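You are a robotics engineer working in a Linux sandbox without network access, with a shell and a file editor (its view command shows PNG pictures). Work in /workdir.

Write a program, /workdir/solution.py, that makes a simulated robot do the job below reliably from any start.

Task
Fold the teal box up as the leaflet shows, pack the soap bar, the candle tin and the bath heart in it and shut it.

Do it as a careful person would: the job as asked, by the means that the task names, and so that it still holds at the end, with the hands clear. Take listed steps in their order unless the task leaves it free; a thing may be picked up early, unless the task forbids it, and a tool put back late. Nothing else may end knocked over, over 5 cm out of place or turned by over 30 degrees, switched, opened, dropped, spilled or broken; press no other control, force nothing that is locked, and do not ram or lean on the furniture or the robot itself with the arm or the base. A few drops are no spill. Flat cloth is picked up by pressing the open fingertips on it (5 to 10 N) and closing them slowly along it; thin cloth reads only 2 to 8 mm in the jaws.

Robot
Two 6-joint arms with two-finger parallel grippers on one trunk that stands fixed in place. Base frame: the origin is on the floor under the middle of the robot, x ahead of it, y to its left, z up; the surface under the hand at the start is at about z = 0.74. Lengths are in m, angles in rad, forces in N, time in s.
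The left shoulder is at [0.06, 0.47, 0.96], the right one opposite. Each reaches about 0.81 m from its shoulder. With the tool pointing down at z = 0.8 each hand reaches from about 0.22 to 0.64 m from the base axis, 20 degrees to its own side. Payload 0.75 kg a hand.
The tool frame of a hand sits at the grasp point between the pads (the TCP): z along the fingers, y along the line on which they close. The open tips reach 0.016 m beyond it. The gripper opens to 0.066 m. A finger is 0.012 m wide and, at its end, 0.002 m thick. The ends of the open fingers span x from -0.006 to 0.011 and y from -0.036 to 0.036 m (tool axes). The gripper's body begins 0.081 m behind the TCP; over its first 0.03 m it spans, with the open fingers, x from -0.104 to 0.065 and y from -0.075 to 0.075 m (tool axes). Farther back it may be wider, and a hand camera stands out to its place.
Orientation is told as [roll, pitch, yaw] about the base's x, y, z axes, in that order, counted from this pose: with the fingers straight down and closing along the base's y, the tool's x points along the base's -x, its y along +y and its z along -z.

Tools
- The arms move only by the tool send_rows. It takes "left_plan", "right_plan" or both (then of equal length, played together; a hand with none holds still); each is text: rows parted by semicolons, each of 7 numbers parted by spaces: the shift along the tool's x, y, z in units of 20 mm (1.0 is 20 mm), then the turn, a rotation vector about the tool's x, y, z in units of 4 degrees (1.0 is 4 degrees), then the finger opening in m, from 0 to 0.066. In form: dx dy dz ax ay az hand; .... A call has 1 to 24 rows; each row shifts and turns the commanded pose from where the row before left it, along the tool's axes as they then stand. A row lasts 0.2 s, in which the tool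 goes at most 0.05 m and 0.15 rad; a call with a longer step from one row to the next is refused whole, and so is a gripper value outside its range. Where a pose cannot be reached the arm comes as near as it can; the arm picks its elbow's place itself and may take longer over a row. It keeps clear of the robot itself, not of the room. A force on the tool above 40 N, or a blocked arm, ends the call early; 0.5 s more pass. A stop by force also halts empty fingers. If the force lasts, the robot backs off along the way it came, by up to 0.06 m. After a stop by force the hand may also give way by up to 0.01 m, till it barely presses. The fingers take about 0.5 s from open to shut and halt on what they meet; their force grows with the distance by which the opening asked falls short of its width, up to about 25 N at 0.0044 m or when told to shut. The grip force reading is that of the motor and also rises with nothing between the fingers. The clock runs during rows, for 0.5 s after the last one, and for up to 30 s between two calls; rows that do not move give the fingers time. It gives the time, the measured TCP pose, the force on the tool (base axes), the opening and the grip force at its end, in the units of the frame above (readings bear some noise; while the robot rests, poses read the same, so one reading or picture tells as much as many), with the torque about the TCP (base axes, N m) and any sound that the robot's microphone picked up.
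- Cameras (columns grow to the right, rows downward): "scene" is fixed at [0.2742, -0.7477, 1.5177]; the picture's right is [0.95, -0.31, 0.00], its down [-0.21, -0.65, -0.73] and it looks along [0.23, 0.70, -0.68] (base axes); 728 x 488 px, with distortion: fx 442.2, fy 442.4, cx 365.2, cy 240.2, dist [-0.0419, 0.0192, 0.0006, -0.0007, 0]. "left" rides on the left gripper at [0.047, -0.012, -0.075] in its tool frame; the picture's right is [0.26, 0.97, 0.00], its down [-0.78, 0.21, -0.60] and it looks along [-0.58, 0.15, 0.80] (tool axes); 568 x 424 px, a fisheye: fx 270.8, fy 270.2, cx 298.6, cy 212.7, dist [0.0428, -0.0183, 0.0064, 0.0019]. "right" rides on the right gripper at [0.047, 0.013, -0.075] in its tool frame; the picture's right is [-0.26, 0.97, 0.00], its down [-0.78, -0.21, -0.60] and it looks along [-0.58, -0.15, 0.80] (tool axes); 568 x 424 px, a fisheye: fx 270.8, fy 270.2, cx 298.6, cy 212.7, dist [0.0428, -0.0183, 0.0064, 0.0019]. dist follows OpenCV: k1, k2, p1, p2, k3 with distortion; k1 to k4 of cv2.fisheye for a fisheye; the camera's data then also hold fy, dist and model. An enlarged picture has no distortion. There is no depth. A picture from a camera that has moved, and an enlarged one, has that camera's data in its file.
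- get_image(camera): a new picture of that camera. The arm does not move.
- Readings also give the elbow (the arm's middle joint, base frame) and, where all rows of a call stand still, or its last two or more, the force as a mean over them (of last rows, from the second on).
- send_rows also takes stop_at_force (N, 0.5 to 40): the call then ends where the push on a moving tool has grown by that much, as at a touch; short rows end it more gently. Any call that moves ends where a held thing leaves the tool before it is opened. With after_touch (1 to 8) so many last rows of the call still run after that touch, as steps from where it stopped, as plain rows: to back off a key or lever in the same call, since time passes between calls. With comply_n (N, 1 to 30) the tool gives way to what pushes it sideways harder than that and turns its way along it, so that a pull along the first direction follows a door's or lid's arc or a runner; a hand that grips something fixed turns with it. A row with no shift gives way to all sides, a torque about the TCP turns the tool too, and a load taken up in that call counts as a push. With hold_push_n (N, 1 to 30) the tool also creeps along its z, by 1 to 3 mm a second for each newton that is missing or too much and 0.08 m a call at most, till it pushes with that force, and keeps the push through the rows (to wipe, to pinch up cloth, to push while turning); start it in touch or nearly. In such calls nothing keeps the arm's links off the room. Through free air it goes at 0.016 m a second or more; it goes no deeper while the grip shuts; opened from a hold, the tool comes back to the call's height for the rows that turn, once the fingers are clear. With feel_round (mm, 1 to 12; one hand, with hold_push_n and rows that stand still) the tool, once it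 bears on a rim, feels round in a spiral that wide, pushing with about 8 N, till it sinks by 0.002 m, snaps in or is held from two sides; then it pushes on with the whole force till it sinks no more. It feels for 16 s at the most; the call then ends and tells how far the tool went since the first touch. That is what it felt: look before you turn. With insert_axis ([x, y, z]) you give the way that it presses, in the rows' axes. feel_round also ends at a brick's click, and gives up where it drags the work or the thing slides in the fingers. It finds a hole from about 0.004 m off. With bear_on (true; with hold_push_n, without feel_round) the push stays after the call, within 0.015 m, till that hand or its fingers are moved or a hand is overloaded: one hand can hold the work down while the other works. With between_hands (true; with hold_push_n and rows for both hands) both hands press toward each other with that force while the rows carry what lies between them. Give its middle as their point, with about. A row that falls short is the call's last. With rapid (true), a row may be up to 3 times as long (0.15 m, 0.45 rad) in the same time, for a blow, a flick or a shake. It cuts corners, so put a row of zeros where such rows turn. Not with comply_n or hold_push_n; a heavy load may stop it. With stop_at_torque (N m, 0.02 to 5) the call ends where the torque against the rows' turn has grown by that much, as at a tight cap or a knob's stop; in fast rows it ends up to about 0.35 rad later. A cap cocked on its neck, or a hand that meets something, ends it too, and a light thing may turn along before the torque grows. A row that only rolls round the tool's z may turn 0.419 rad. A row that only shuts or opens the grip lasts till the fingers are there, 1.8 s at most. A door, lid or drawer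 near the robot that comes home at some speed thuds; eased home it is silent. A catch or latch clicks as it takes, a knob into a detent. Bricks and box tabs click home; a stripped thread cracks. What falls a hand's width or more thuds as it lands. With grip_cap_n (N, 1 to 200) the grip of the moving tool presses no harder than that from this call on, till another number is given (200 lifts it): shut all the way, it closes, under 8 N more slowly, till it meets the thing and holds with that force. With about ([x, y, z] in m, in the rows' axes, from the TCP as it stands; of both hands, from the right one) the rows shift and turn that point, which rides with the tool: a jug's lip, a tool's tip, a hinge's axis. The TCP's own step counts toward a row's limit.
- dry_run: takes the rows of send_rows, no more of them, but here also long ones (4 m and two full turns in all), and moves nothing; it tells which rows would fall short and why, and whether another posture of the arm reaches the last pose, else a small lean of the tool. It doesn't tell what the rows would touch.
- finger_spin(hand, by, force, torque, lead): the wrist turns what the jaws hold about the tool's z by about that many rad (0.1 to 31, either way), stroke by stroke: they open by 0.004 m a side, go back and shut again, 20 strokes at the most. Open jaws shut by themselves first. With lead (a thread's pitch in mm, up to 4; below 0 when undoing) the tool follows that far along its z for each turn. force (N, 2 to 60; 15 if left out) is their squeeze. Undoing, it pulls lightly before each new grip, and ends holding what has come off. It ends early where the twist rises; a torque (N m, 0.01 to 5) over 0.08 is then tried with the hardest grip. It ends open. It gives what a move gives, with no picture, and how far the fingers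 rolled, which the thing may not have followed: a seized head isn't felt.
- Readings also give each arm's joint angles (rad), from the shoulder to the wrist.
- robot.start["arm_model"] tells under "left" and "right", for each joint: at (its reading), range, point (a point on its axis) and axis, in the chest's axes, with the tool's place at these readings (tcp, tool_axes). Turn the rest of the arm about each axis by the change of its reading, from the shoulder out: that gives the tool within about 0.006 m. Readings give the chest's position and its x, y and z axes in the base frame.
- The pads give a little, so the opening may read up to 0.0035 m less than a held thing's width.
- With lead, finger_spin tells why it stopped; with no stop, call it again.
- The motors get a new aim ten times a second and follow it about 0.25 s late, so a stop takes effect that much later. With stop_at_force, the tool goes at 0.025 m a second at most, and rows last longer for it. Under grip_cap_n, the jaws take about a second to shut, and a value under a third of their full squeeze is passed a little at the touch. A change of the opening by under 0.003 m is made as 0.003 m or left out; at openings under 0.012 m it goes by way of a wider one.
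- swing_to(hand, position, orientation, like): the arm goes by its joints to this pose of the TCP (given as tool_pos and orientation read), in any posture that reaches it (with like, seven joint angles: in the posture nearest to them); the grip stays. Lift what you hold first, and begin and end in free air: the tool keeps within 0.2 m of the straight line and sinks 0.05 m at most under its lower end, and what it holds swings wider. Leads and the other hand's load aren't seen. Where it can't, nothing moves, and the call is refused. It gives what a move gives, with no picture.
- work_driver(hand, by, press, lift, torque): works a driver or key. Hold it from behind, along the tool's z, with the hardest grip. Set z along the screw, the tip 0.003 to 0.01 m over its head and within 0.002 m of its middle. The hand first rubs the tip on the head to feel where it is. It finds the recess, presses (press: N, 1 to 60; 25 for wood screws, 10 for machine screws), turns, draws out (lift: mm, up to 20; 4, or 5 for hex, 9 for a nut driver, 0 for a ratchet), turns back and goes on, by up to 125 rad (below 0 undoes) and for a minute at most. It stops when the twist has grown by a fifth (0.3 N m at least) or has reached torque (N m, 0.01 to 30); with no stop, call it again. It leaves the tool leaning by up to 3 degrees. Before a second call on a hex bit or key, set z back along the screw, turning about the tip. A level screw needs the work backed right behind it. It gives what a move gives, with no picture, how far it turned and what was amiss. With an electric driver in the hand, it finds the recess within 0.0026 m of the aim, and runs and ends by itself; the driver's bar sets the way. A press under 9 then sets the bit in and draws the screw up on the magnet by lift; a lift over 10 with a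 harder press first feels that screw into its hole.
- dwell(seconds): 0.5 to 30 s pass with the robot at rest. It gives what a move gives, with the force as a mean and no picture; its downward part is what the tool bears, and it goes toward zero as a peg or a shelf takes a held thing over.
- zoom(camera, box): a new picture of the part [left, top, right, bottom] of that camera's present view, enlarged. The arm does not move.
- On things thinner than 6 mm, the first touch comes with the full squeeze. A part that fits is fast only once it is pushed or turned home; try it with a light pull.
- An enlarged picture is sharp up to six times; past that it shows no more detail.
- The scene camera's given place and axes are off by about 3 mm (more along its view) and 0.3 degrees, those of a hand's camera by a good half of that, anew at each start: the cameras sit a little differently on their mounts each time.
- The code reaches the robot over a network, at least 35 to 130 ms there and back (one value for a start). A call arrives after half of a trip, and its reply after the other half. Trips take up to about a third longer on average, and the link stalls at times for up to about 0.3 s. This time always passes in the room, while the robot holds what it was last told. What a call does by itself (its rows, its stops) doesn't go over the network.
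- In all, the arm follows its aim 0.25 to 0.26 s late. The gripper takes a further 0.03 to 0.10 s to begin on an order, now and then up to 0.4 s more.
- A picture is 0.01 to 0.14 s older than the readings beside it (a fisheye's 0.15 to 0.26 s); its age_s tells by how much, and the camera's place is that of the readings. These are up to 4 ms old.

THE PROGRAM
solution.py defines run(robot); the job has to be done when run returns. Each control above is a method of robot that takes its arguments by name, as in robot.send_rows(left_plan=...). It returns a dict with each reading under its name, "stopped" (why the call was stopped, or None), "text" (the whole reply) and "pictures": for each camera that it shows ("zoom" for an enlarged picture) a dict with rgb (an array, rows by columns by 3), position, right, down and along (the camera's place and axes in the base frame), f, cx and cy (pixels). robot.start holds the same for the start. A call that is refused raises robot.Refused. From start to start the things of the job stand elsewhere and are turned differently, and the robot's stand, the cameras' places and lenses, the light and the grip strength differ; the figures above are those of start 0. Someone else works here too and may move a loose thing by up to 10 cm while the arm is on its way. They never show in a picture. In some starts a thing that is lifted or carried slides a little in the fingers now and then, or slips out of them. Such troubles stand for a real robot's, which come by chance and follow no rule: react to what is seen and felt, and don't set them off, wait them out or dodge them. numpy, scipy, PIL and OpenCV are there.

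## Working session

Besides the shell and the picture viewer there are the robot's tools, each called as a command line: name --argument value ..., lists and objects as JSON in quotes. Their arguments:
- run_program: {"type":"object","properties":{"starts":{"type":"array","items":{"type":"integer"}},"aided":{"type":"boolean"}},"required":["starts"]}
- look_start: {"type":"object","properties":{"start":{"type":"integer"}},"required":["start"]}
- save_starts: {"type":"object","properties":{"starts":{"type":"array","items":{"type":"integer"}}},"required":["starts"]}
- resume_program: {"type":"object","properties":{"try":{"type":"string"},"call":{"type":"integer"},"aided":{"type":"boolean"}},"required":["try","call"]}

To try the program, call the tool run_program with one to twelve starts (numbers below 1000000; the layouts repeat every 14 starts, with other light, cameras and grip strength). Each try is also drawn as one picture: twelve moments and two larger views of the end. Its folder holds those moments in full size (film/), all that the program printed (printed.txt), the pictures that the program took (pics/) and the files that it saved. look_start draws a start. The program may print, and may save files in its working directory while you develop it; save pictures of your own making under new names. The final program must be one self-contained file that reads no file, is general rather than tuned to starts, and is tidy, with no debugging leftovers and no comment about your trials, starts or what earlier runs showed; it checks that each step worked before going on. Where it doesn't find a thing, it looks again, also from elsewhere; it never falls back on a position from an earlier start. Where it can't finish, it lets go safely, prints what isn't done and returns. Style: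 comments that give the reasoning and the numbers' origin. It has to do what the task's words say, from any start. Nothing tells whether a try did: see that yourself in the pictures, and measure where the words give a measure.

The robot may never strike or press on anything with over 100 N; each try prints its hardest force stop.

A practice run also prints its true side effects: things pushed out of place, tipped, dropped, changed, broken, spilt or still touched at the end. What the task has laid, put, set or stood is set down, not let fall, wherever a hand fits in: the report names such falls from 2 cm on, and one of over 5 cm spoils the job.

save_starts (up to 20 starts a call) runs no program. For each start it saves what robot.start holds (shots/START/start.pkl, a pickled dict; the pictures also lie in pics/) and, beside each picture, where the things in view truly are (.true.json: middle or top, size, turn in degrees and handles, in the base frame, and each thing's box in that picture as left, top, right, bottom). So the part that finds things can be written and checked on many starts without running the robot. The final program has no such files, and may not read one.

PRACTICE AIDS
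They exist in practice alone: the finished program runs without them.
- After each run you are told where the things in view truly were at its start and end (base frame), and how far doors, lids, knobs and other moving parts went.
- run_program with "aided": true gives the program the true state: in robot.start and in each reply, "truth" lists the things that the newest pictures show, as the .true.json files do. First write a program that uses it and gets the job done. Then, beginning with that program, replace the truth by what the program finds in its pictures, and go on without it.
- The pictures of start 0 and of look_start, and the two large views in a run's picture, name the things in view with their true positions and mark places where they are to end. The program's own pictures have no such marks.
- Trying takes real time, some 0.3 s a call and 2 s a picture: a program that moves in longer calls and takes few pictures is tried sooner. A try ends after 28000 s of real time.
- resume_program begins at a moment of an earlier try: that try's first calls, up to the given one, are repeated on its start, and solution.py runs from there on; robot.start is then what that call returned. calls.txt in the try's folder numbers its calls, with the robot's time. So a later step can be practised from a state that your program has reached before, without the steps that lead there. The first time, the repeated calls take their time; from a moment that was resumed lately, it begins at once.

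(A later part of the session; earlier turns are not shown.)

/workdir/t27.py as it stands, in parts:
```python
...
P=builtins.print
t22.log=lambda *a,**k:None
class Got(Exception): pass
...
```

```bash
cd /workdir && sed -i "s/^t22.log=lambda \*a,\*\*k:None/t22.log=lambda *a,**k:None; t22.who=lambda *a,**k:''/" t27.py && python3 t27.py 2>&1 | grep -v '^   ' | cut -c1-230
```

```text
[[-175.0, 175.0], [-104.0, 70.0], [2.0, 178.0], [-175.0, 175.0], [-105.0, 126.0], [-175.0, 175.0]]
200 wingL 0 5: room 24 n1 el 102 sh -9 st 250 | 7: room 33 n1 el 102 sh -9 st 250 | 9: room 45 n1 el 102 sh -9 st 250 | 11: room 59 n1 el 102 sh -9 st 250
200 wingL 74 5: room 10 n1 el 102 sh -9 st 236 | 7: room  8 n1 el 102 sh -9 st 238 | 9: room 17 n1 el 102 sh -9 st 239 | 11: room 31 n1 el 102 sh -9 st 241
200 wingR 0 5: room  6 n1 el 155 sh -16 st 83 | 7: room 17 n1 el 155 sh -21 st 91 | 9: room 37 n1 el 155 sh -25 st 99 | 11: room 57 n1 el 154 sh -29 st 106
200 wingR 75 5: room  9 n2 el 154 sh -12 st 68 | 7: room 12 n3 el 155 sh -14 st 67 | 9: room 20 n1 el 155 sh -9 st 68 | 11: room 41 n1 el 155 sh -9 st 69
200 flap -3 5: room 30 n1 el 142 sh -9 st 166 | 7: room 48 n1 el 142 sh -12 st 172 | 9: room 66 n1 el 142 sh -14 st 178 | 11: room 84 n1 el 141 sh -17 st 182
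201 wingL 0 5: room 22 n1 el 102 sh -9 st 250 | 7: room 31 n1 el 102 sh -9 st 250 | 9: room 44 n1 el 102 sh -9 st 250 | 11: room 59 n1 el 102 sh -9 st 250
201 wingL 74 5: room 11 n1 el 102 sh -9 st 250 | 7: room 12 n1 el 102 sh -9 st 250 | 9: room 19 n1 el 102 sh -9 st 250 | 11: room 33 n1 el 102 sh -9 st 250
201 wingR 0 5: room 13 n1 el 144 sh -9 st 126 | 7: room 28 n1 el 144 sh -10 st 132 | 9: room 44 n1 el 143 sh -12 st 140 | 11: room 60 n1 el 142 sh -15 st 146
201 wingR 75 5: room 17 n2 el 140 sh -9 st 116 | 7: room  4 n3 el 140 sh -9 st 118 | 9: room 20 n1 el 140 sh -9 st 121 | 11: room 37 n1 el 139 sh -9 st 125
201 flap -3 5: room 35 n1 el 117 sh -9 st 229 | 7: room 52 n1 el 116 sh -9 st 232 | 9: room 71 n1 el 115 sh -9 st 234 | 11: room 87 n1 el 114 sh -9 st 237
203 wingL 0 5: room 18 n1 el 102 sh -9 st 250 | 7: room 27 n1 el 102 sh -9 st 250 | 9: room 40 n1 el 102 sh -9 st 250 | 11: room 55 n1 el 102 sh -9 st 250
203 wingL 75 5: room 11 n1 el 102 sh -9 st 235 | 7: room  9 n1 el 102 sh -9 st 237 | 9: room 19 n1 el 102 sh -9 st 238 | 11: room 33 n1 el 102 sh -9 st 240
203 wingR 0 5: room  8 n1 el 155 sh -19 st 83 | 7: room 16 n1 el 156 sh -24 st 91 | 9: room 34 n1 el 155 sh -29 st 98 | 11: room 55 n1 el 155 sh -33 st 107
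203 wingR 74 5: room  3 n2 el 157 sh -29 st 60 | 7: room 11 n3 el 158 sh -18 st 60 | 9: room 15 n1 el 159 sh -9 st 61 | 11: room 38 n1 el 159 sh -9 st 62
203 flap 0 5: room 29 n1 el 137 sh -9 st 106 | 7: room 48 n1 el 137 sh -9 st 106 | 9: room 68 n1 el 137 sh -9 st 105 | 11: room 87 n1 el 137 sh -9 st 105
208 wingL 0 5: room 21 n1 el 102 sh -9 st 250 | 7: room 32 n1 el 102 sh -9 st 250 | 9: room 46 n1 el 102 sh -9 st 250 | 11: room 61 n1 el 102 sh -9 st 250
208 wingL 74 5: room  8 n1 el 102 sh -9 st 235 | 7: room  7 n1 el 102 sh -9 st 237 | 9: room 19 n1 el 102 sh -9 st 238 | 11: room 34 n1 el 102 sh -9 st 240
208 wingR 0 5: room  6 n1 el 154 sh -18 st 83 | 7: room 15 n1 el 155 sh -23 st 90 | 9: room 35 n1 el 154 sh -28 st 98 | 11: room 55 n1 el 154 sh -32 st 107
208 wingR 74 5: room  3 n2 el 156 sh -30 st 60 | 7: room 11 n3 el 157 sh -17 st 61 | 9: room 15 n1 el 158 sh -9 st 62 | 11: room 37 n1 el 158 sh -9 st 64
208 flap -9 5: room 26 n1 el 148 sh -9 st 127 | 7: room 45 n1 el 149 sh -9 st 131 | 9: room 65 n1 el 149 sh -9 st 131 | 11: room 84 n1 el 149 sh -9 st 132
209 wingL 0 5: room 19 n1 el 102 sh -9 st 250 | 7: room 27 n1 el 102 sh -9 st 250 | 9: room 40 n1 el 102 sh -9 st 250 | 11: room 54 n1 el 102 sh -9 st 250
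209 wingL 75 5: room 12 n1 el 102 sh -9 st 237 | 7: room 10 n1 el 102 sh -9 st 238 | 9: room 18 n1 el 102 sh -9 st 240 | 11: room 32 n1 el 102 sh -9 st 241
209 wingR 0 5: room  8 n1 el 154 sh -18 st 88 | 7: room 16 n1 el 154 sh -23 st 97 | 9: room 35 n1 el 154 sh -27 st 104 | 11: room 55 n1 el 153 sh -31 st 112
209 wingR 76 5: room  4 n2 el 156 sh -29 st 66 | 7: room  5 n2 el 157 sh -16 st 65 | 9: room 14 n1 el 157 sh -9 st 66 | 11: room 36 n1 el 157 sh -9 st 67
209 flap -2 5: room 28 n1 el 143 sh -9 st 162 | 7: room 47 n1 el 144 sh -12 st 167 | 9: room 66 n1 el 144 sh -16 st 173 | 11: room 84 n1 el 144 sh -19 st 176
213 wingR 0 5: room 22 n1 el 102 sh -9 st 250 | 7: room 32 n1 el 102 sh -9 st 250 | 9: room 45 n1 el 102 sh -9 st 250 | 11: room 60 n1 el 102 sh -9 st 250
213 wingR 75 5: room 11 n1 el 102 sh -9 st 237 | 7: room  9 n1 el 102 sh -9 st 238 | 9: room 18 n1 el 102 sh -9 st 240 | 11: room 32 n1 el 102 sh -9 st 242
213 wingL 0 5: room  8 n1 el 156 sh -16 st 80 | 7: room 16 n1 el 157 sh -21 st 88 | 9: room 34 n1 el 156 sh -26 st 96 | 11: room 55 n1 el 156 sh -30 st 103
213 wingL 76 5: room -4 n2 el 156 sh -31 st 62 | 7: room  4 n2 el 157 sh -16 st 62 | 9: room 13 n1 el 158 sh -9 st 62 | 11: room 36 n1 el 158 sh -9 st 62
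213 flap -6 5: room 27 n1 el 139 sh -9 st 99 | 7: room 47 n1 el 139 sh -9 st 98 | 9: room 67 n1 el 139 sh -9 st 97 | 11: room 86 n1 el 138 sh -9 st 97
```

```bash
cd /workdir && awk '/pack the soap/{p=1} p' runs/085_start207/log.txt | cut -c1-200 | head -50; ls runs/085_start207/v04[1-4]*
```

```text
#391 pack the soap bar 
  look #414 917s (371,-22,-1.5) w0.001 candle(582,-306) bath(449,555) soap(397,4)
#414 pack the candle tin 
PRINT #423 Backing off: stopped in row 5 (right hand): the held thing left the tool; the commanded pose is now the measured one.
  look #428 938s (370,-22,-1.7) w0.000 bath(449,555) soap(397,5)
#428 pack the candle tin find_gifts
  look #447 968s (371,-22,-1.5) w0.003
#447 pack the candle tin find_gifts
  look #466 998s (371,-22,-1.4) w0.000 bath(453,555) soap(397,5) candle(544,-254)
#466 pack the candle tin 
PRINT #476 Backing off: the jaws missed the candle tin.
  look #483 1029s (371,-23,-1.6) w0.001 bath(453,555) soap(397,4) candle(556,-244)
#483 pack the candle tin 
PRINT #486 Backing off: the candle tin is not where it was.
  look #492 1051s (371,-22,-1.5) w0.002 bath(453,555) soap(397,5)
#492 pack the candle tin find_gifts
  look #511 1081s (371,-22,-1.5) w0.001
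#511 pack the candle tin find_gifts
  look #530 1112s (371,-22,-1.6) w0.001
#530 pack the candle tin find_gifts
  look #549 1144s (371,-22,-1.7) w0.001
#549 pack the candle tin find_gifts
  look #568 1174s (371,-23,-1.5) w0.003
#568 pack the candle tin find_gifts
  look #587 1206s (371,-22,-1.5) w0.001
#587 pack the candle tin find_gifts
  look #606 1238s (371,-22,-1.5) w0.000
#606 pack the candle tin find_gifts
  look #625 1272s (371,-23,-1.4) w0.000
#625 pack the candle tin find_gifts
  look #644 1307s (371,-22,-1.5) w0.001
#644 pack the candle tin find_gifts
  look #663 1340s (371,-23,-1.5) w0.001
#663 pack the candle tin find_gifts
  look #682 1373s (371,-22,-1.4) w0.003
PRINT #682 Giving up: could not pack the candle tin.
PRINT #684 Not done: pack the candle tin, pack the bath heart, shut the lid
end #684 1378 s {('fold the sideR', 'preparing'): 4, 'fold the sideR': 3, 'pack the candle tin': 3, ('pack the candle tin', 'preparing'): 13}
runs/085_start207/v0410_l.pkl
runs/085_start207/v0413_l.pkl
runs/085_start207/v0414_r.pkl
runs/085_start207/v0416_r.pkl
runs/085_start207/v0427_l.pkl
runs/085_start207/v0428_r.pkl
runs/085_start207/v0429_s.pkl
runs/085_start207/v0431_l.pkl
runs/085_start207/v0432_r.pkl
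runs/085_start207/v0434_l.pkl
runs/085_start207/v0435_r.pkl
runs/085_start207/v0437_l.pkl
runs/085_start207/v0438_r.pkl
runs/085_start207/v0440_l.pkl
runs/085_start207/v0441_r.pkl
runs/085_start207/v0443_l.pkl
runs/085_start207/v0444_r.pkl
runs/085_start207/v0446_l.pkl
runs/085_start207/v0447_r.pkl
runs/085_start207/v0448_s.pkl
```

```bash
cd /workdir && grep -n '^#41[5-9]\|^#42[0-6]\|^#46[7-9]\|^#47[0-9]' runs/085_start207/moves.txt | cut -c1-200; python3 view2.py 3 560 plain run=085_start207 416 428 432 468 470 486; ls runs/085_start207/v04[6-9]*; sed -n '/^class Gift/,$p' new/c_vision.py
```

```text
397:#415 travel:1263 | r uvz [ 217 -280   94] err [-1 -1  0] F [-5 -1  0] w 65.6 sq 0
399:#417 travel:1263 | r uvz [ 219 -279   75] err [-1  0  1] F [2 0 2] w 65.6 sq 0
400:#418 carry:2059 | r uvz [ 218 -275   38] err [-2  5  1] F [1 0 1] w 65.6 sq 0
401:#419 carry:2062 | r uvz [ 218 -276   16] err [-2  3 -2] F [0 0 1] w 65.6 sq 0
402:#420 carry:2062 | r uvz [ 220 -277    5] err [0 3 1] F [-4 -2  0] w 65.6 sq 0
403:#421 carry:2065 | r uvz [ 220 -278    4] err [0 1 0] F [-5 -1  1] w 50.4 sq 10
404:#422 set_down:2085 | r uvz [ 221 -280   73] err [ 1  0 -9] F [ 0  1 -2] w 50.4 sq 10
406:#423 travel:1263 | r uvz [ 178 -186   75] err [0 0 0] F [-1 -1  0] w 15.2 sq 0
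408:#424 back_off:2269 | l uvz [-23 406 297] err [0 1 2] F [-2  1 -2] w 63.6 sq 0 | r uvz [ 179 -187   73] err [ 1 -1 -2] F [ 5  3 -2] w 25.2 sq 0
409:#425 back_off:2273 | r uvz [ 178 -188  153] err [ 0 -2 -3] F [-1  0 -2] w 25.2 sq 0
410:#426 travel:1263 | l uvz [-19 404 295] err [2 0 1] F [-3  1 -1] w 63.6 sq 0 | r uvz [  -6 -192  243] err [ 0 -2 -1] F [3 2 0] w 65.6 sq 0
432:#468 travel:1263 | r uvz [ 180 -227   93] err [ 1  0 -1] F [-4 -1  0] w 65.6 sq 0
434:#470 travel:1263 | r uvz [ 188 -215   92] err [-2  2 -2] F [-5 -3  0] w 65.6 sq 0
436:#472 travel:1263 | r uvz [ 190 -218   73] err [ 0  0 -1] F [1 1 2] w 65.6 sq 0
437:#473 carry:2059 | r uvz [ 190 -216   38] err [0 2 1] F [1 1 1] w 65.6 sq 0
438:#474 carry:2062 | r uvz [ 189 -219   18] err [-1 -1  0] F [0 1 1] w 65.6 sq 0
439:#475 carry:2062 | r uvz [ 193 -218    5] err [2 0 1] F [-4 -1  2] w 65.6 sq 0
440:#476 carry:2065 | r uvz [ 187 -220    0] err [-3 -2 -4] F [-1 -1  0] w 26.4 sq 11
442:#477 back_off:2269 | l uvz [-22 403 293] err [0 0 0] F [-3  0 -2] w 63.6 sq 0 | r uvz [ 187 -220    0] err [ 0  0 -1] F [2 1 1] w 36.8 sq 1
443:#478 back_off:2273 | r uvz [ 187 -221   76] err [ 0 -2 -5] F [ 0  0 -2] w 36.4 sq 0
444:#479 park:1270 | r uvz [ 187 -220   86] err [ 0 -1 -4] F [ 0  0 -2] w 36.4 sq 0
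runs/085_start207/v0460_r.pkl
runs/085_start207/v0462_l.pkl
runs/085_start207/v0463_r.pkl
runs/085_start207/v0465_l.pkl
runs/085_start207/v0466_r.pkl
runs/085_start207/v0469_r.pkl
runs/085_start207/v0471_r.pkl
runs/085_start207/v0482_l.pkl
runs/085_start207/v0483_r.pkl
runs/085_start207/v0486_r.pkl
runs/085_start207/v0491_l.pkl
runs/085_start207/v0492_r.pkl
runs/085_start207/v0493_s.pkl
runs/085_start207/v0495_l.pkl
runs/085_start207/v0496_r.pkl
runs/085_start207/v0498_l.pkl
runs/085_start207/v0499_r.pkl
class Gift(NamedTuple):
    width: float       # between the jaws
    length: float
    height: float
    radius: float      # of the circle round it
    spot: tuple        # its place on the box's floor: mm towards the robot, mm towards the lid
    bounds: tuple      # within which it may come to lie: least and greatest of each of these
    across: bool       # whether the jaws close across the box there


# The spots leave room for the fingers; the bounds leave 10 mm along the walls for the wings and the flap to come down.
GIFTS = {'soap bar': Gift(0.050, 0.075, 0.024, 0.044, (-23, 22), (-45, -16, 5, 42), True),
         'candle tin': Gift(0.052, 0.052, 0.027, 0.027, (42, 22), (20, 48, 10, 50), False),
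         'bath heart': Gift(0.044, 0.046, 0.022, 0.028, (22, -41), (-45, 45, -52, -20), True)}


class Find(NamedTuple):
    point: np.ndarray     # on the table, under the gift's middle
    lines: list           # along which the jaws can close on it
    range: float          # from the camera that saw it


def from_above(view, image, height):
    """An image laid on the grid, `height` over the table; 0 where it is seen at less than 30 degrees."""
    points = GRID + UP * height
    steep = np.linalg.norm(points - view.camera.p, axis=-1) < 2 * (view.camera.p[2] - TABLE - height)
    return sample(image, view.project(points)) * steep


def beyond_outline(name, x, y):
    """How far points lie outside a gift's outline; x is a line through its middle along which the jaws can close."""
    if name == 'soap bar':
        return np.maximum(np.abs(x) - GIFTS[name].width / 2, np.abs(y) - GIFTS[name].length / 2)
    # The heart is a square of 29 mm with half discs on two sides, which shift its middle by 4.5 mm each way.
    low, high = np.minimum(x, y) + 0.0045, np.maximum(x, y) + 0.0045
    return np.hypot(np.maximum(high - 0.0145, 0), low) - 0.0145


def find_coloured(view, name, expected):
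    """The orange soap or the pink heart: a patch of that colour and size with table or box all round it."""
    gift, (red, green, blue) = GIFTS[name], np.moveaxis(view.rgb, -1, 0)
    if name == 'soap bar':     # with its brown band, but without the brownish shadows
        colour = ((red - blue > 0.17 * red + 0.11) & (red - green > 0.12 * red + 0.02)
                  & (green - blue > 0.25 * (red - blue)))
    else:
        colour = (red - green > 0.2 * red + 0.02) & (blue > green)
    colour = thick(colour, 2)
    # Only the footprint is covered both when the picture is laid on the table and when on the gift's top.
    low, high = from_above(view, colour, 0.001) > 0.5, from_above(view, colour, gift.height - 0.001) > 0.5
    ground = from_above(view, view.table | (view.teal > 0.5), 0.001) > 0.5
    count, labels = cv2.connectedComponents(low.astype(np.uint8))
    lines = np.array([[*cos_sin(angle), 0] for angle in range(0, 360, 3)])
    for label in range(1, count):
        patch = labels == label
        points = GRID[patch & high]
        if not 0.55 < len(points) * CELL ** 2 / (gift.width * gift.length) < 1.4:
            continue
        border = (cv2.dilate(patch.astype(np.uint8), disc(6)) > cv2.dilate(patch.astype(np.uint8), disc(3)))
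        middle = points.mean(0)
        along, aside = (points - middle) @ lines.T, (points - middle) @ np.cross(UP, lines).T
        best = np.maximum(beyond_outline(name, along, aside) + CELL, 0).sum(0).argmin()
        width, length = np.ptp(along[:, best]) + CELL, np.ptp(aside[:, best])
        fits = abs(width - gift.width) < 0.008 and abs(length - gift.length) < 0.011
        # The border tells a gift from the floor's tiles, though in a shadow more than half of it is too dark to count.
        if fits and (ground[border].mean() > 0.3 or expected is not None and np.linalg.norm(middle - expected) < 0.03):
            # The heart is held between a flank and a lobe, as its tip would slip off the narrow pad.
            grips = [lines[best]] + [np.cross(UP, lines[best])] * (name == 'bath heart')
            return Find(middle, grips, np.linalg.norm(middle - view.camera.p))
    return None


def label_match(image):
    """Over the grid: the correlation with the tin's label, 33 by 25 mm, on its lid, in the best of all turns."""
    plain = cv2.morphologyEx(image.astype(np.float32), cv2.MORPH_CLOSE, disc(1))     # without the print
    x, y = np.mgrid[-12:13, -12:13] * CELL
    lid = (np.hypot(x, y) < 0.0235).astype(np.float32)
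    mean, square = (cv2.filter2D(values, -1, lid / lid.sum()) for values in (plain, plain ** 2))
    match = 0
    for c, s in map(cos_sin, range(0, 180, 10)):
        inside = np.minimum(0.0165 - np.abs(x * c + y * s), 0.0125 - np.abs(y * c - x * s))
        label = np.clip(inside / CELL + 0.5, 0, 1)
        label = (label - label[lid > 0].mean()) / label[lid > 0].std() * lid / lid.sum()
        match = np.maximum(match, cv2.filter2D(plain, -1, label))
    return match / np.sqrt(np.abs(square - mean ** 2) + 0.03 ** 2)


def find_tin(view, expected):
    """The tin mirrors its surroundings and has no colour of its own: look for its pale label within a darker circle."""
    gift = GIFTS['candle tin']
    red, blue = (from_above(view, view.rgb[..., k] * view.open, gift.height) for k in (0, 2))
    red, blue = np.minimum([red, blue], 1.3)     # glints
    # On a lid that shines as brightly as the label, that still stands out by its cream colour.
    match = np.maximum(label_match(red), label_match(2 * red - 1.5 * blue))
    slopes = [np.gradient(cv2.GaussianBlur(np.log(channel + 0.1), (0, 0), 0.6)) for channel in (red, blue)]
    circle, radius = 0, gift.width / 2 / CELL - 0.3
    for c, s in map(cos_sin, range(0, 360, 15)):
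        # An edge that runs along the circle counts for it, up to a step of 5 % a cell; one across it counts against.
        radial, tangential = (np.minimum(sum(np.abs(a * dx + b * dy) for dx, dy in slopes) / 0.1, 1)
                              for a, b in ((c, s), (-s, c)))
        shift = np.float32([[1, 0, -radius * s], [0, 1, -radius * c]])
        circle = circle + cv2.warpAffine(radial - tangential, shift, radial.shape[::-1]) / 24
    pale = (np.ptp(view.rgb, axis=-1) < 0.3 * view.light) & (view.light > 0.5)
    score = match * circle * (cv2.blur(from_above(view, pale, gift.height), (11, 11)) > 0.5)
    if expected is not None:
        score *= 1 + (np.linalg.norm(GRID - expected, axis=-1) < 0.02)
    i, j = np.unravel_index(score.argmax(), score.shape)
    if score[i, j] < 0.28:     # the tin scores 0.4 from close by and 0.6 from afar, other things 0.2 at most
        return None
    peak = np.s_[max(i - 2, 0):i + 3, max(j - 2, 0):j + 3]
    weights = np.maximum(score[peak] - 0.7 * score[i, j], 0)
    middle = np.average(GRID[peak].reshape(-1, 3), 0, weights.ravel())
    return Find(middle, [np.r_[cos_sin(angle), 0] for angle in range(0, 180, 30)],
                np.linalg.norm(middle - view.camera.p))


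def find_gift(view, name, expected=None):
    return find_tin(view, expected) if name == 'candle tin' else find_coloured(view, name, expected)


class Leaflet:
    """A card on an easel, 0.42 by 0.3 m, that leans back by 28 degrees; given by the middle of its lower edge."""
    SIZE = np.array([0.21, 0.3])

    def __init__(self, x, y, yaw):
        self.foot = np.array([x, y, TABLE])
        c, s = cos_sin(28)
        self.axes = turn(UP * yaw) @ np.array([[0, 1, 0], [s, 0, c], [-c, 0, s]]).T     # along, up the card, out of it

    def points(self, along, up):
        return self.foot + np.multiply.outer(along, self.axes[:, 0]) + np.multiply.outer(up, self.axes[:, 1])

    def tiles(self):
        """The card with 3 cm to spare sideways, in small pieces, since a part of it may lie behind a camera."""
        grid = self.points(*np.meshgrid(np.linspace(-0.24, 0.24, 13), np.linspace(0, 0.315, 9)))
        return np.stack([grid[:-1, :-1], grid[:-1, 1:], grid[1:, 1:], grid[1:, :-1]], 2).reshape(-1, 4, 3)

    def distance(self, points):
        local = (points - self.foot) @ self.axes
        local[..., 0] = np.abs(local[..., 0])
        return np.linalg.norm(np.maximum(local - np.r_[self.SIZE + 0.01, 0], 0), axis=-1)


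def find_leaflet(views, box):
    """The leaflet's drawings are teal too: find the leaning plane on which they coincide in all the views."""
    maps = []
    for view in views:
        free = view.known * (1 - cv2.dilate(silhouette(view, box).astype(np.uint8), disc(8)))
        maps.append((cv2.GaussianBlur(view.teal, (0, 0), 1.5) * free, free))
    along, up = np.meshgrid(np.arange(-0.4, 0.4, 0.008), np.arange(0.01, 0.3, 0.008))

    def agreement(x, yaw):
        points = Leaflet(x, 0, yaw).points(along, up)
        teal, free = np.sum([[sample(image, view.project(points)) for image in pair]
                             for view, pair in zip(views, maps)], 0)
        # Pairs of views that both show teal at a point count for the plane, pairs that differ against it.
        return (teal * np.maximum(teal - 0.7, 0) - 0.5 * teal * (free - teal)), points

    x, yaw = 0.64, 0.
    for reach, places, twist, turns in ((0.2, 21, 0.35, 11), (0.02, 7, 0.05, 3)):
        planes = itertools.product(x + np.linspace(-reach, reach, places), yaw + np.linspace(-twist, twist, turns))
        x, yaw = max(planes, key=lambda plane: agreement(*plane)[0].sum())
    score, points = agreement(x, yaw)
    if (score > 0.5).sum() < 40:
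        return None
    middle = Leaflet(x, 0, yaw).points(np.percentile(along[score > 0.5], [2, 98]).mean(), 0.)
    return Leaflet(*middle[:2], yaw)


def table_map(views):
    """Over the grid: how far it is to the nearest cell that is not seen to be table."""
    votes = 0
    for view in views:
        # The robot is dark and may hide either; only the coloured floor and walls speak against the table.
        coloured = (view.cyan < -0.15 * view.light - 0.02) & (view.light > 0.2)
        votes += from_above(view, (view.table & (view.light > 0.7) | (view.teal > 0.5)) * 1. - coloured, 0)
    table = binary_fill_holes(cv2.GaussianBlur(votes, (0, 0), 3) > 0.3)
    return cv2.distanceTransform(np.pad(table, 1).astype(np.uint8), cv2.DIST_L2, 5)[1:-1, 1:-1] * CELL
```

View /workdir/pics/s.png

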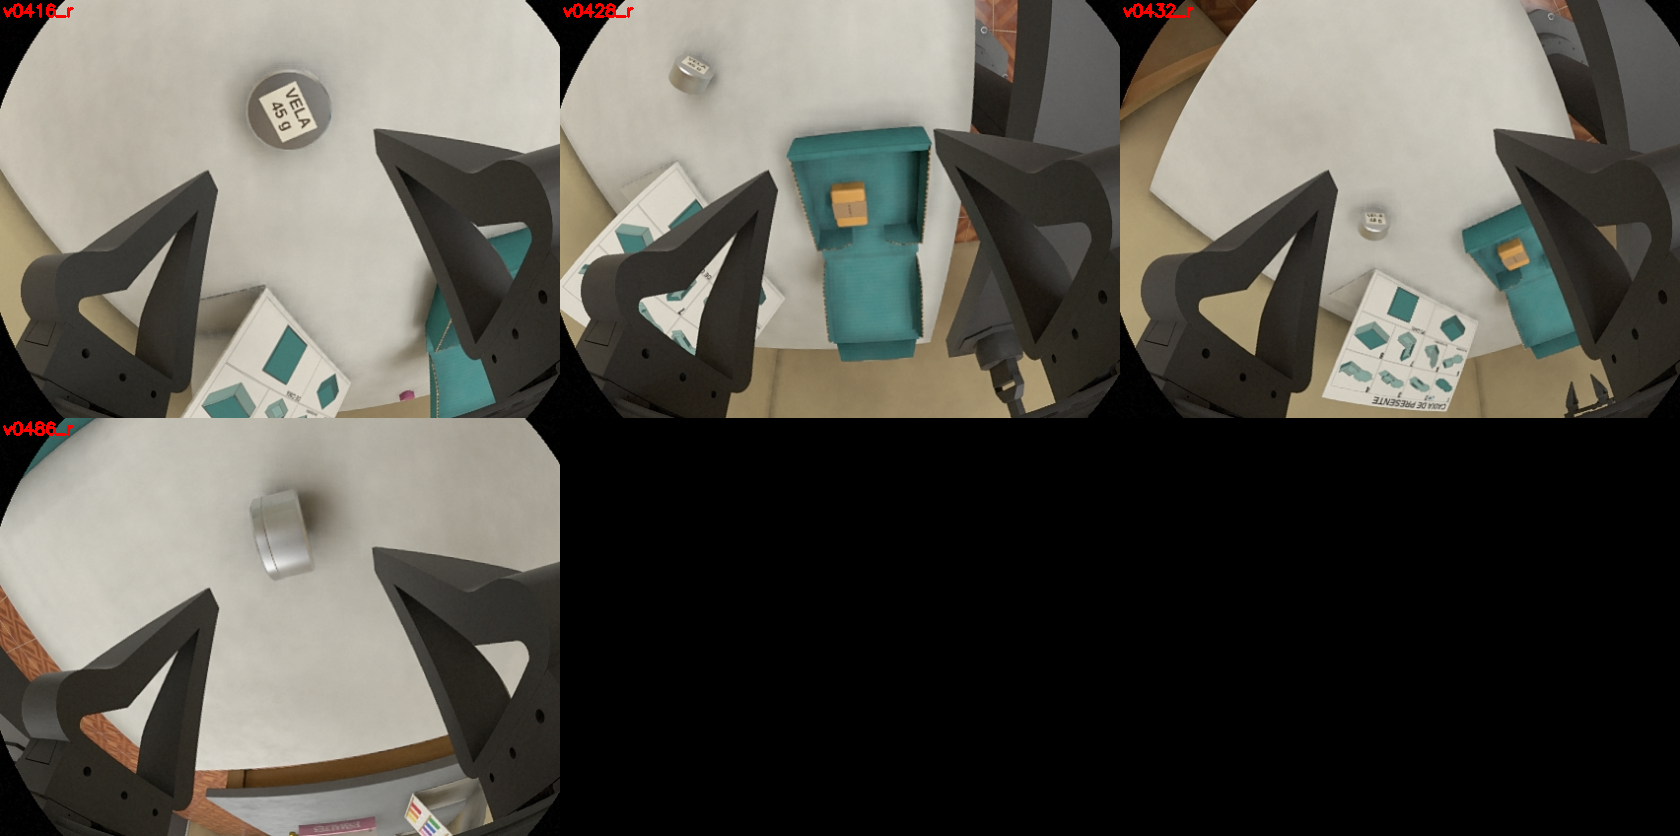

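```bash
cd /workdir && n=0; for d in runs/0*_start*; do if grep -qs 'pack the\|packed and shut' $d/printed.txt $d/log.txt; then n=$((n+1)); fi; done; echo "tries reaching packing (incl. resumes): $n"; grep -s 'left the tool\|slipped out' runs/0*/printed.txt | cut -c1-140; for d in $(grep -sl 'left the tool\|slipped out' runs/0*/log.txt); do echo == $d; grep -B1 -A5 'left the tool\|slipped out' $d | cut -c1-130 | grep -v PRINT.*left; done | head -120
```

```text
tries reaching packing (incl. resumes): 102
runs/025_start4/printed.txt:stopped at call 263: stopped in row 5 (left hand): the held thing left the tool; the commanded pose is now the m
runs/030_start4/printed.txt:stopped at call 284: stopped in row 4 (left hand): the held thing left the tool; the commanded pose is now the m
runs/062_start17/printed.txt:Backing off: stopped in row 4 (left hand): the held thing left the tool; the commanded pose is now the measured
runs/062_start36/printed.txt:Backing off: stopped in row 4 (right hand): the held thing left the tool; the commanded pose is now the measure
runs/068_start107/printed.txt:Backing off: stopped in row 3 (left hand): the held thing left the tool; the commanded pose is now the measure
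runs/068_start108/printed.txt:Backing off: stopped in row 5 (left hand): the held thing left the tool; the commanded pose is now the measure
runs/069_start112/printed.txt:Backing off: stopped in row 4 (left hand): the held thing left the tool; the commanded pose is now the measure
runs/077_start119/printed.txt:Backing off: stopped in row 1 (left hand): the held thing left the tool; the commanded pose is now the measure
runs/077_start120/printed.txt:Backing off: stopped in row 5 (left hand): the held thing left the tool; the commanded pose is now the measure
runs/080_start126/printed.txt:Backing off: stopped in row 4 (right hand): the held thing left the tool; the commanded pose is now the measur
runs/080_start129/printed.txt:Backing off: the bath heart slipped out of the fingers.
runs/080_start130/printed.txt:Backing off: stopped in row 4 (right hand): the held thing left the tool; the commanded pose is now the measur
runs/081_start146/printed.txt:Backing off: stopped in row 4 (left hand): the held thing left the tool; the commanded pose is now the measure
runs/085_start207/printed.txt:Backing off: stopped in row 5 (right hand): the held thing left the tool; the commanded pose is now the measur
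runs/085_start208/printed.txt:Backing off: stopped in row 4 (right hand): the held thing left the tool; the commanded pose is now the measur
runs/085_start208/printed.txt:Backing off: stopped in row 6 (left hand): the held thing left the tool; the commanded pose is now the measure
== runs/025_start4/log.txt
open    #262 l [ -3 -29  61] F [ -1 -10  29] w 43.2 sq 17 front 108.0 top 8.7 inner 32.0 sideL 58.9 sideR 59.2 fearL 138.6 fearR 1
  [263] stopped in row 5 (left hand): the held thing left the tool; the commanded pose is now the measured one
== runs/030_start4/log.txt
roll    #283 l [  6 -62  31] F [-2  3  5] w 32.9 sq 2 front 90.6 top 28.9 inner 108.0 sideL 88.0 sideR 91.8 fearL 92.8 fearR 96.0
  [284] stopped in row 4 (left hand): the held thing left the tool; the commanded pose is now the measured one
== runs/031_start4/log.txt
roll    #284 l [  7 -60  30] F [-2  3  5] w 34.6 sq 2 front 90.5 top 31.2 inner 105.2 sideL 88.0 sideR 91.8 fearL 92.3 fearR 96.0
  [285] stopped in row 4 (left hand): the held thing left the tool; the commanded pose is now the measured one
   forces [array([-1. ,  0.5,  0.7]), array([-2.1, -3.6,  6.4])]
roll    #287 l [  5 -65  21] F [-2  4  1] w 22.1 sq 3 front 90.3 top 29.1 inner 128.2 sideL 88.1 sideR 91.8 fearL 89.8 fearR 91.3
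roll    #289 l [  1 -71  20] F [ 0 -4  2] w 9.5 sq 16 front 90.6 top 53.1 inner 123.6 sideL 88.5 sideR 91.8 fearL 90.0 fearR 90.0
pinch   #291 l [  0 -72  20] F [ 1 -3 -1] w 8.1 sq 30 front 90.6 top 57.5 inner 121.8 sideL 88.6 sideR 91.8 fearL 90.0 fearR 89.9
open    #295 l [ -4 -68  16] F [ 1 -4 -1] w 40.2 sq 0 front 84.3 top 39.5 inner 96.2 sideL 88.9 sideR 91.9 fearL 89.2 fearR 89.9
== runs/062_start17/log.txt
#27 fold the sideR clear_away bath heart
  look #40 67s (385,-170,14.2) w0.000 e(-1,-3,-0.2) soap(598,282)e5 candle(445,-472)e4 bath(294,254)e4
#40 fold the sideR clear_away bath heart
PRINT #48 Backing off: the jaws missed the bath heart.
  look #54 91s (385,-170,14.2) w0.000 e(-1,-3,-0.2)
#54 fold the sideR clear_away bath heart
== runs/062_start36/log.txt
#55 fold the sideL clear_away candle tin
  look #70 117s (387,109,174.7) w0.000 e(2,-2,-0.1)
#70 fold the sideL clear_away candle tin
  look #89 150s (386,109,174.6) w0.000 e(2,-1,-0.2) bath(409,376)e8 soap(560,392)e1 candle(596,-309)e1
#89 fold the sideL slide [350.  15. 180.]
  look #99 171s (364,28,177.1) w0.000 e(1,-1,-0.2)
== runs/068_start107/log.txt
#27 fold the sideL clear_away bath heart
  look #41 80s (432,-31,167.9) w0.000 candle(646,-353) soap(352,314) bath(298,181)
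#41 fold the sideL clear_away bath heart
  look #59 105s (431,-31,167.9) w0.000 candle(646,-353) soap(352,314) bath(470,314)
#59 fold the sideL slide [350.  15. 180.]
  look #69 128s (373,8,174.8) w0.000
== runs/068_start108/log.txt
#409 pack the soap bar 
  look #423 936s (371,34,179.1) w0.000 bath(649,304) candle(547,-422)
#423 pack the soap bar find_gifts
  look #426 936s (371,34,179.2) w0.000 bath(649,304) candle(547,-422) soap(446,316)
#426 pack the soap bar 
  look #445 966s (371,34,179.1) w0.000 bath(649,304) candle(547,-422) soap(395,11)
== runs/069_start112/log.txt
#27 fold the sideL clear_away bath heart
  look #40 70s (489,48,160.5) w0.000 candle(575,-451) soap(574,467) bath(504,286)
#40 fold the sideL clear_away bath heart
  look #57 92s (489,48,160.5) w0.000 candle(575,-451) soap(574,467) bath(536,343)
#57 fold the sideL slide [350.  15. 180.]
  look #67 114s (393,24,169.9) w0.000
== runs/077_start119/log.txt
#388 pack the bath heart 
  look #404 907s (369,28,175.5) w0.001 soap(393,-0) candle(328,8) bath(341,105)
#404 pack the bath heart 
   plan carry:1976 l box_at_fingers=-0.79
   drag bath heart [340.6 104.7] [340.6 144.7]
  look #415 934s (366,69,174.0) w0.001 soap(389,40) candle(324,50) bath(341,145)
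== runs/077_start120/log.txt
#36 fold the sideL clear_away soap bar
  look #52 121s (391,110,174.0) w0.000 bath(409,377) candle(567,-203) soap(580,251)
#52 fold the sideL clear_away soap bar
  look #71 154s (391,110,174.1) w0.000 bath(409,377) candle(567,-203) soap(581,395)
#71 fold the sideL clear_away candle tin
  look #90 195s (391,110,174.0) w0.000 bath(409,377) soap(581,395) candle(597,-312)
== runs/080_start126/log.txt
#391 pack the candle tin 
  look #404 973s (384,30,177.0) w0.000
#404 pack the candle tin 
  look #426 1010s (384,30,176.9) w0.000 bath(533,347) soap(411,-0) candle(344,6)
#426 pack the bath heart 
PRINT #434 Backing off: the jaws missed the bath heart.
== runs/080_start129/log.txt
#407 pack the bath heart 
PRINT #415 Backing off: the bath heart slipped out of the fingers.
  look #420 980s (364,-30,4.6) w0.000 soap(388,-1) candle(322,-11) bath(505,419)
#420 pack the bath heart 
  look #440 1012s (365,-30,4.6) w0.000 soap(388,-1) candle(322,-10) bath(349,-66)
#440 shut the lid 
  look #469 1080s (364,-33,4.2) w0.001 back 89 lid 89 flap 88
== runs/080_start130/log.txt
#384 pack the candle tin 
  look #397 866s (374,36,177.2) w0.000
#397 pack the candle tin 
  look #420 910s (374,36,177.3) w0.000 bath(539,353) soap(396,8) candle(330,11)
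#420 pack the bath heart 
  look #440 947s (374,36,177.4) w0.000 soap(396,9) candle(329,11) bath(358,74)
== runs/085_start207/log.txt
#414 pack the candle tin 
  look #428 938s (370,-22,-1.7) w0.000 bath(449,555) soap(397,5)
#428 pack the candle tin find_gifts
  look #447 968s (371,-22,-1.5) w0.003
#447 pack the candle tin find_gifts
  look #466 998s (371,-22,-1.4) w0.000 bath(453,555) soap(397,5) candle(544,-254)
== runs/085_start208/log.txt
#27 fold the sideL clear_away candle tin
  look #42 89s (415,-76,167.3) w0.000 soap(600,299) bath(252,158)
#42 fold the sideL find_gifts
  look #45 89s (415,-76,167.3) w0.000 soap(600,298) bath(252,158) candle(447,-463)
#45 fold the sideL clear_away candle tin
  look #64 127s (415,-77,167.3) w0.000 soap(600,298) bath(252,158) candle(487,-537)
--
#488 pack the bath heart 
  look #502 1061s (376,55,176.7) w0.000 soap(398,29) candle(339,37) bath(325,266)
#502 pack the bath heart 
  look #521 1082s (376,55,176.8) w0.000 soap(398,30) candle(339,37) bath(357,92)
#521 shut the lid 
PRINT #529 Backing off: something is in the way of the lid.
```

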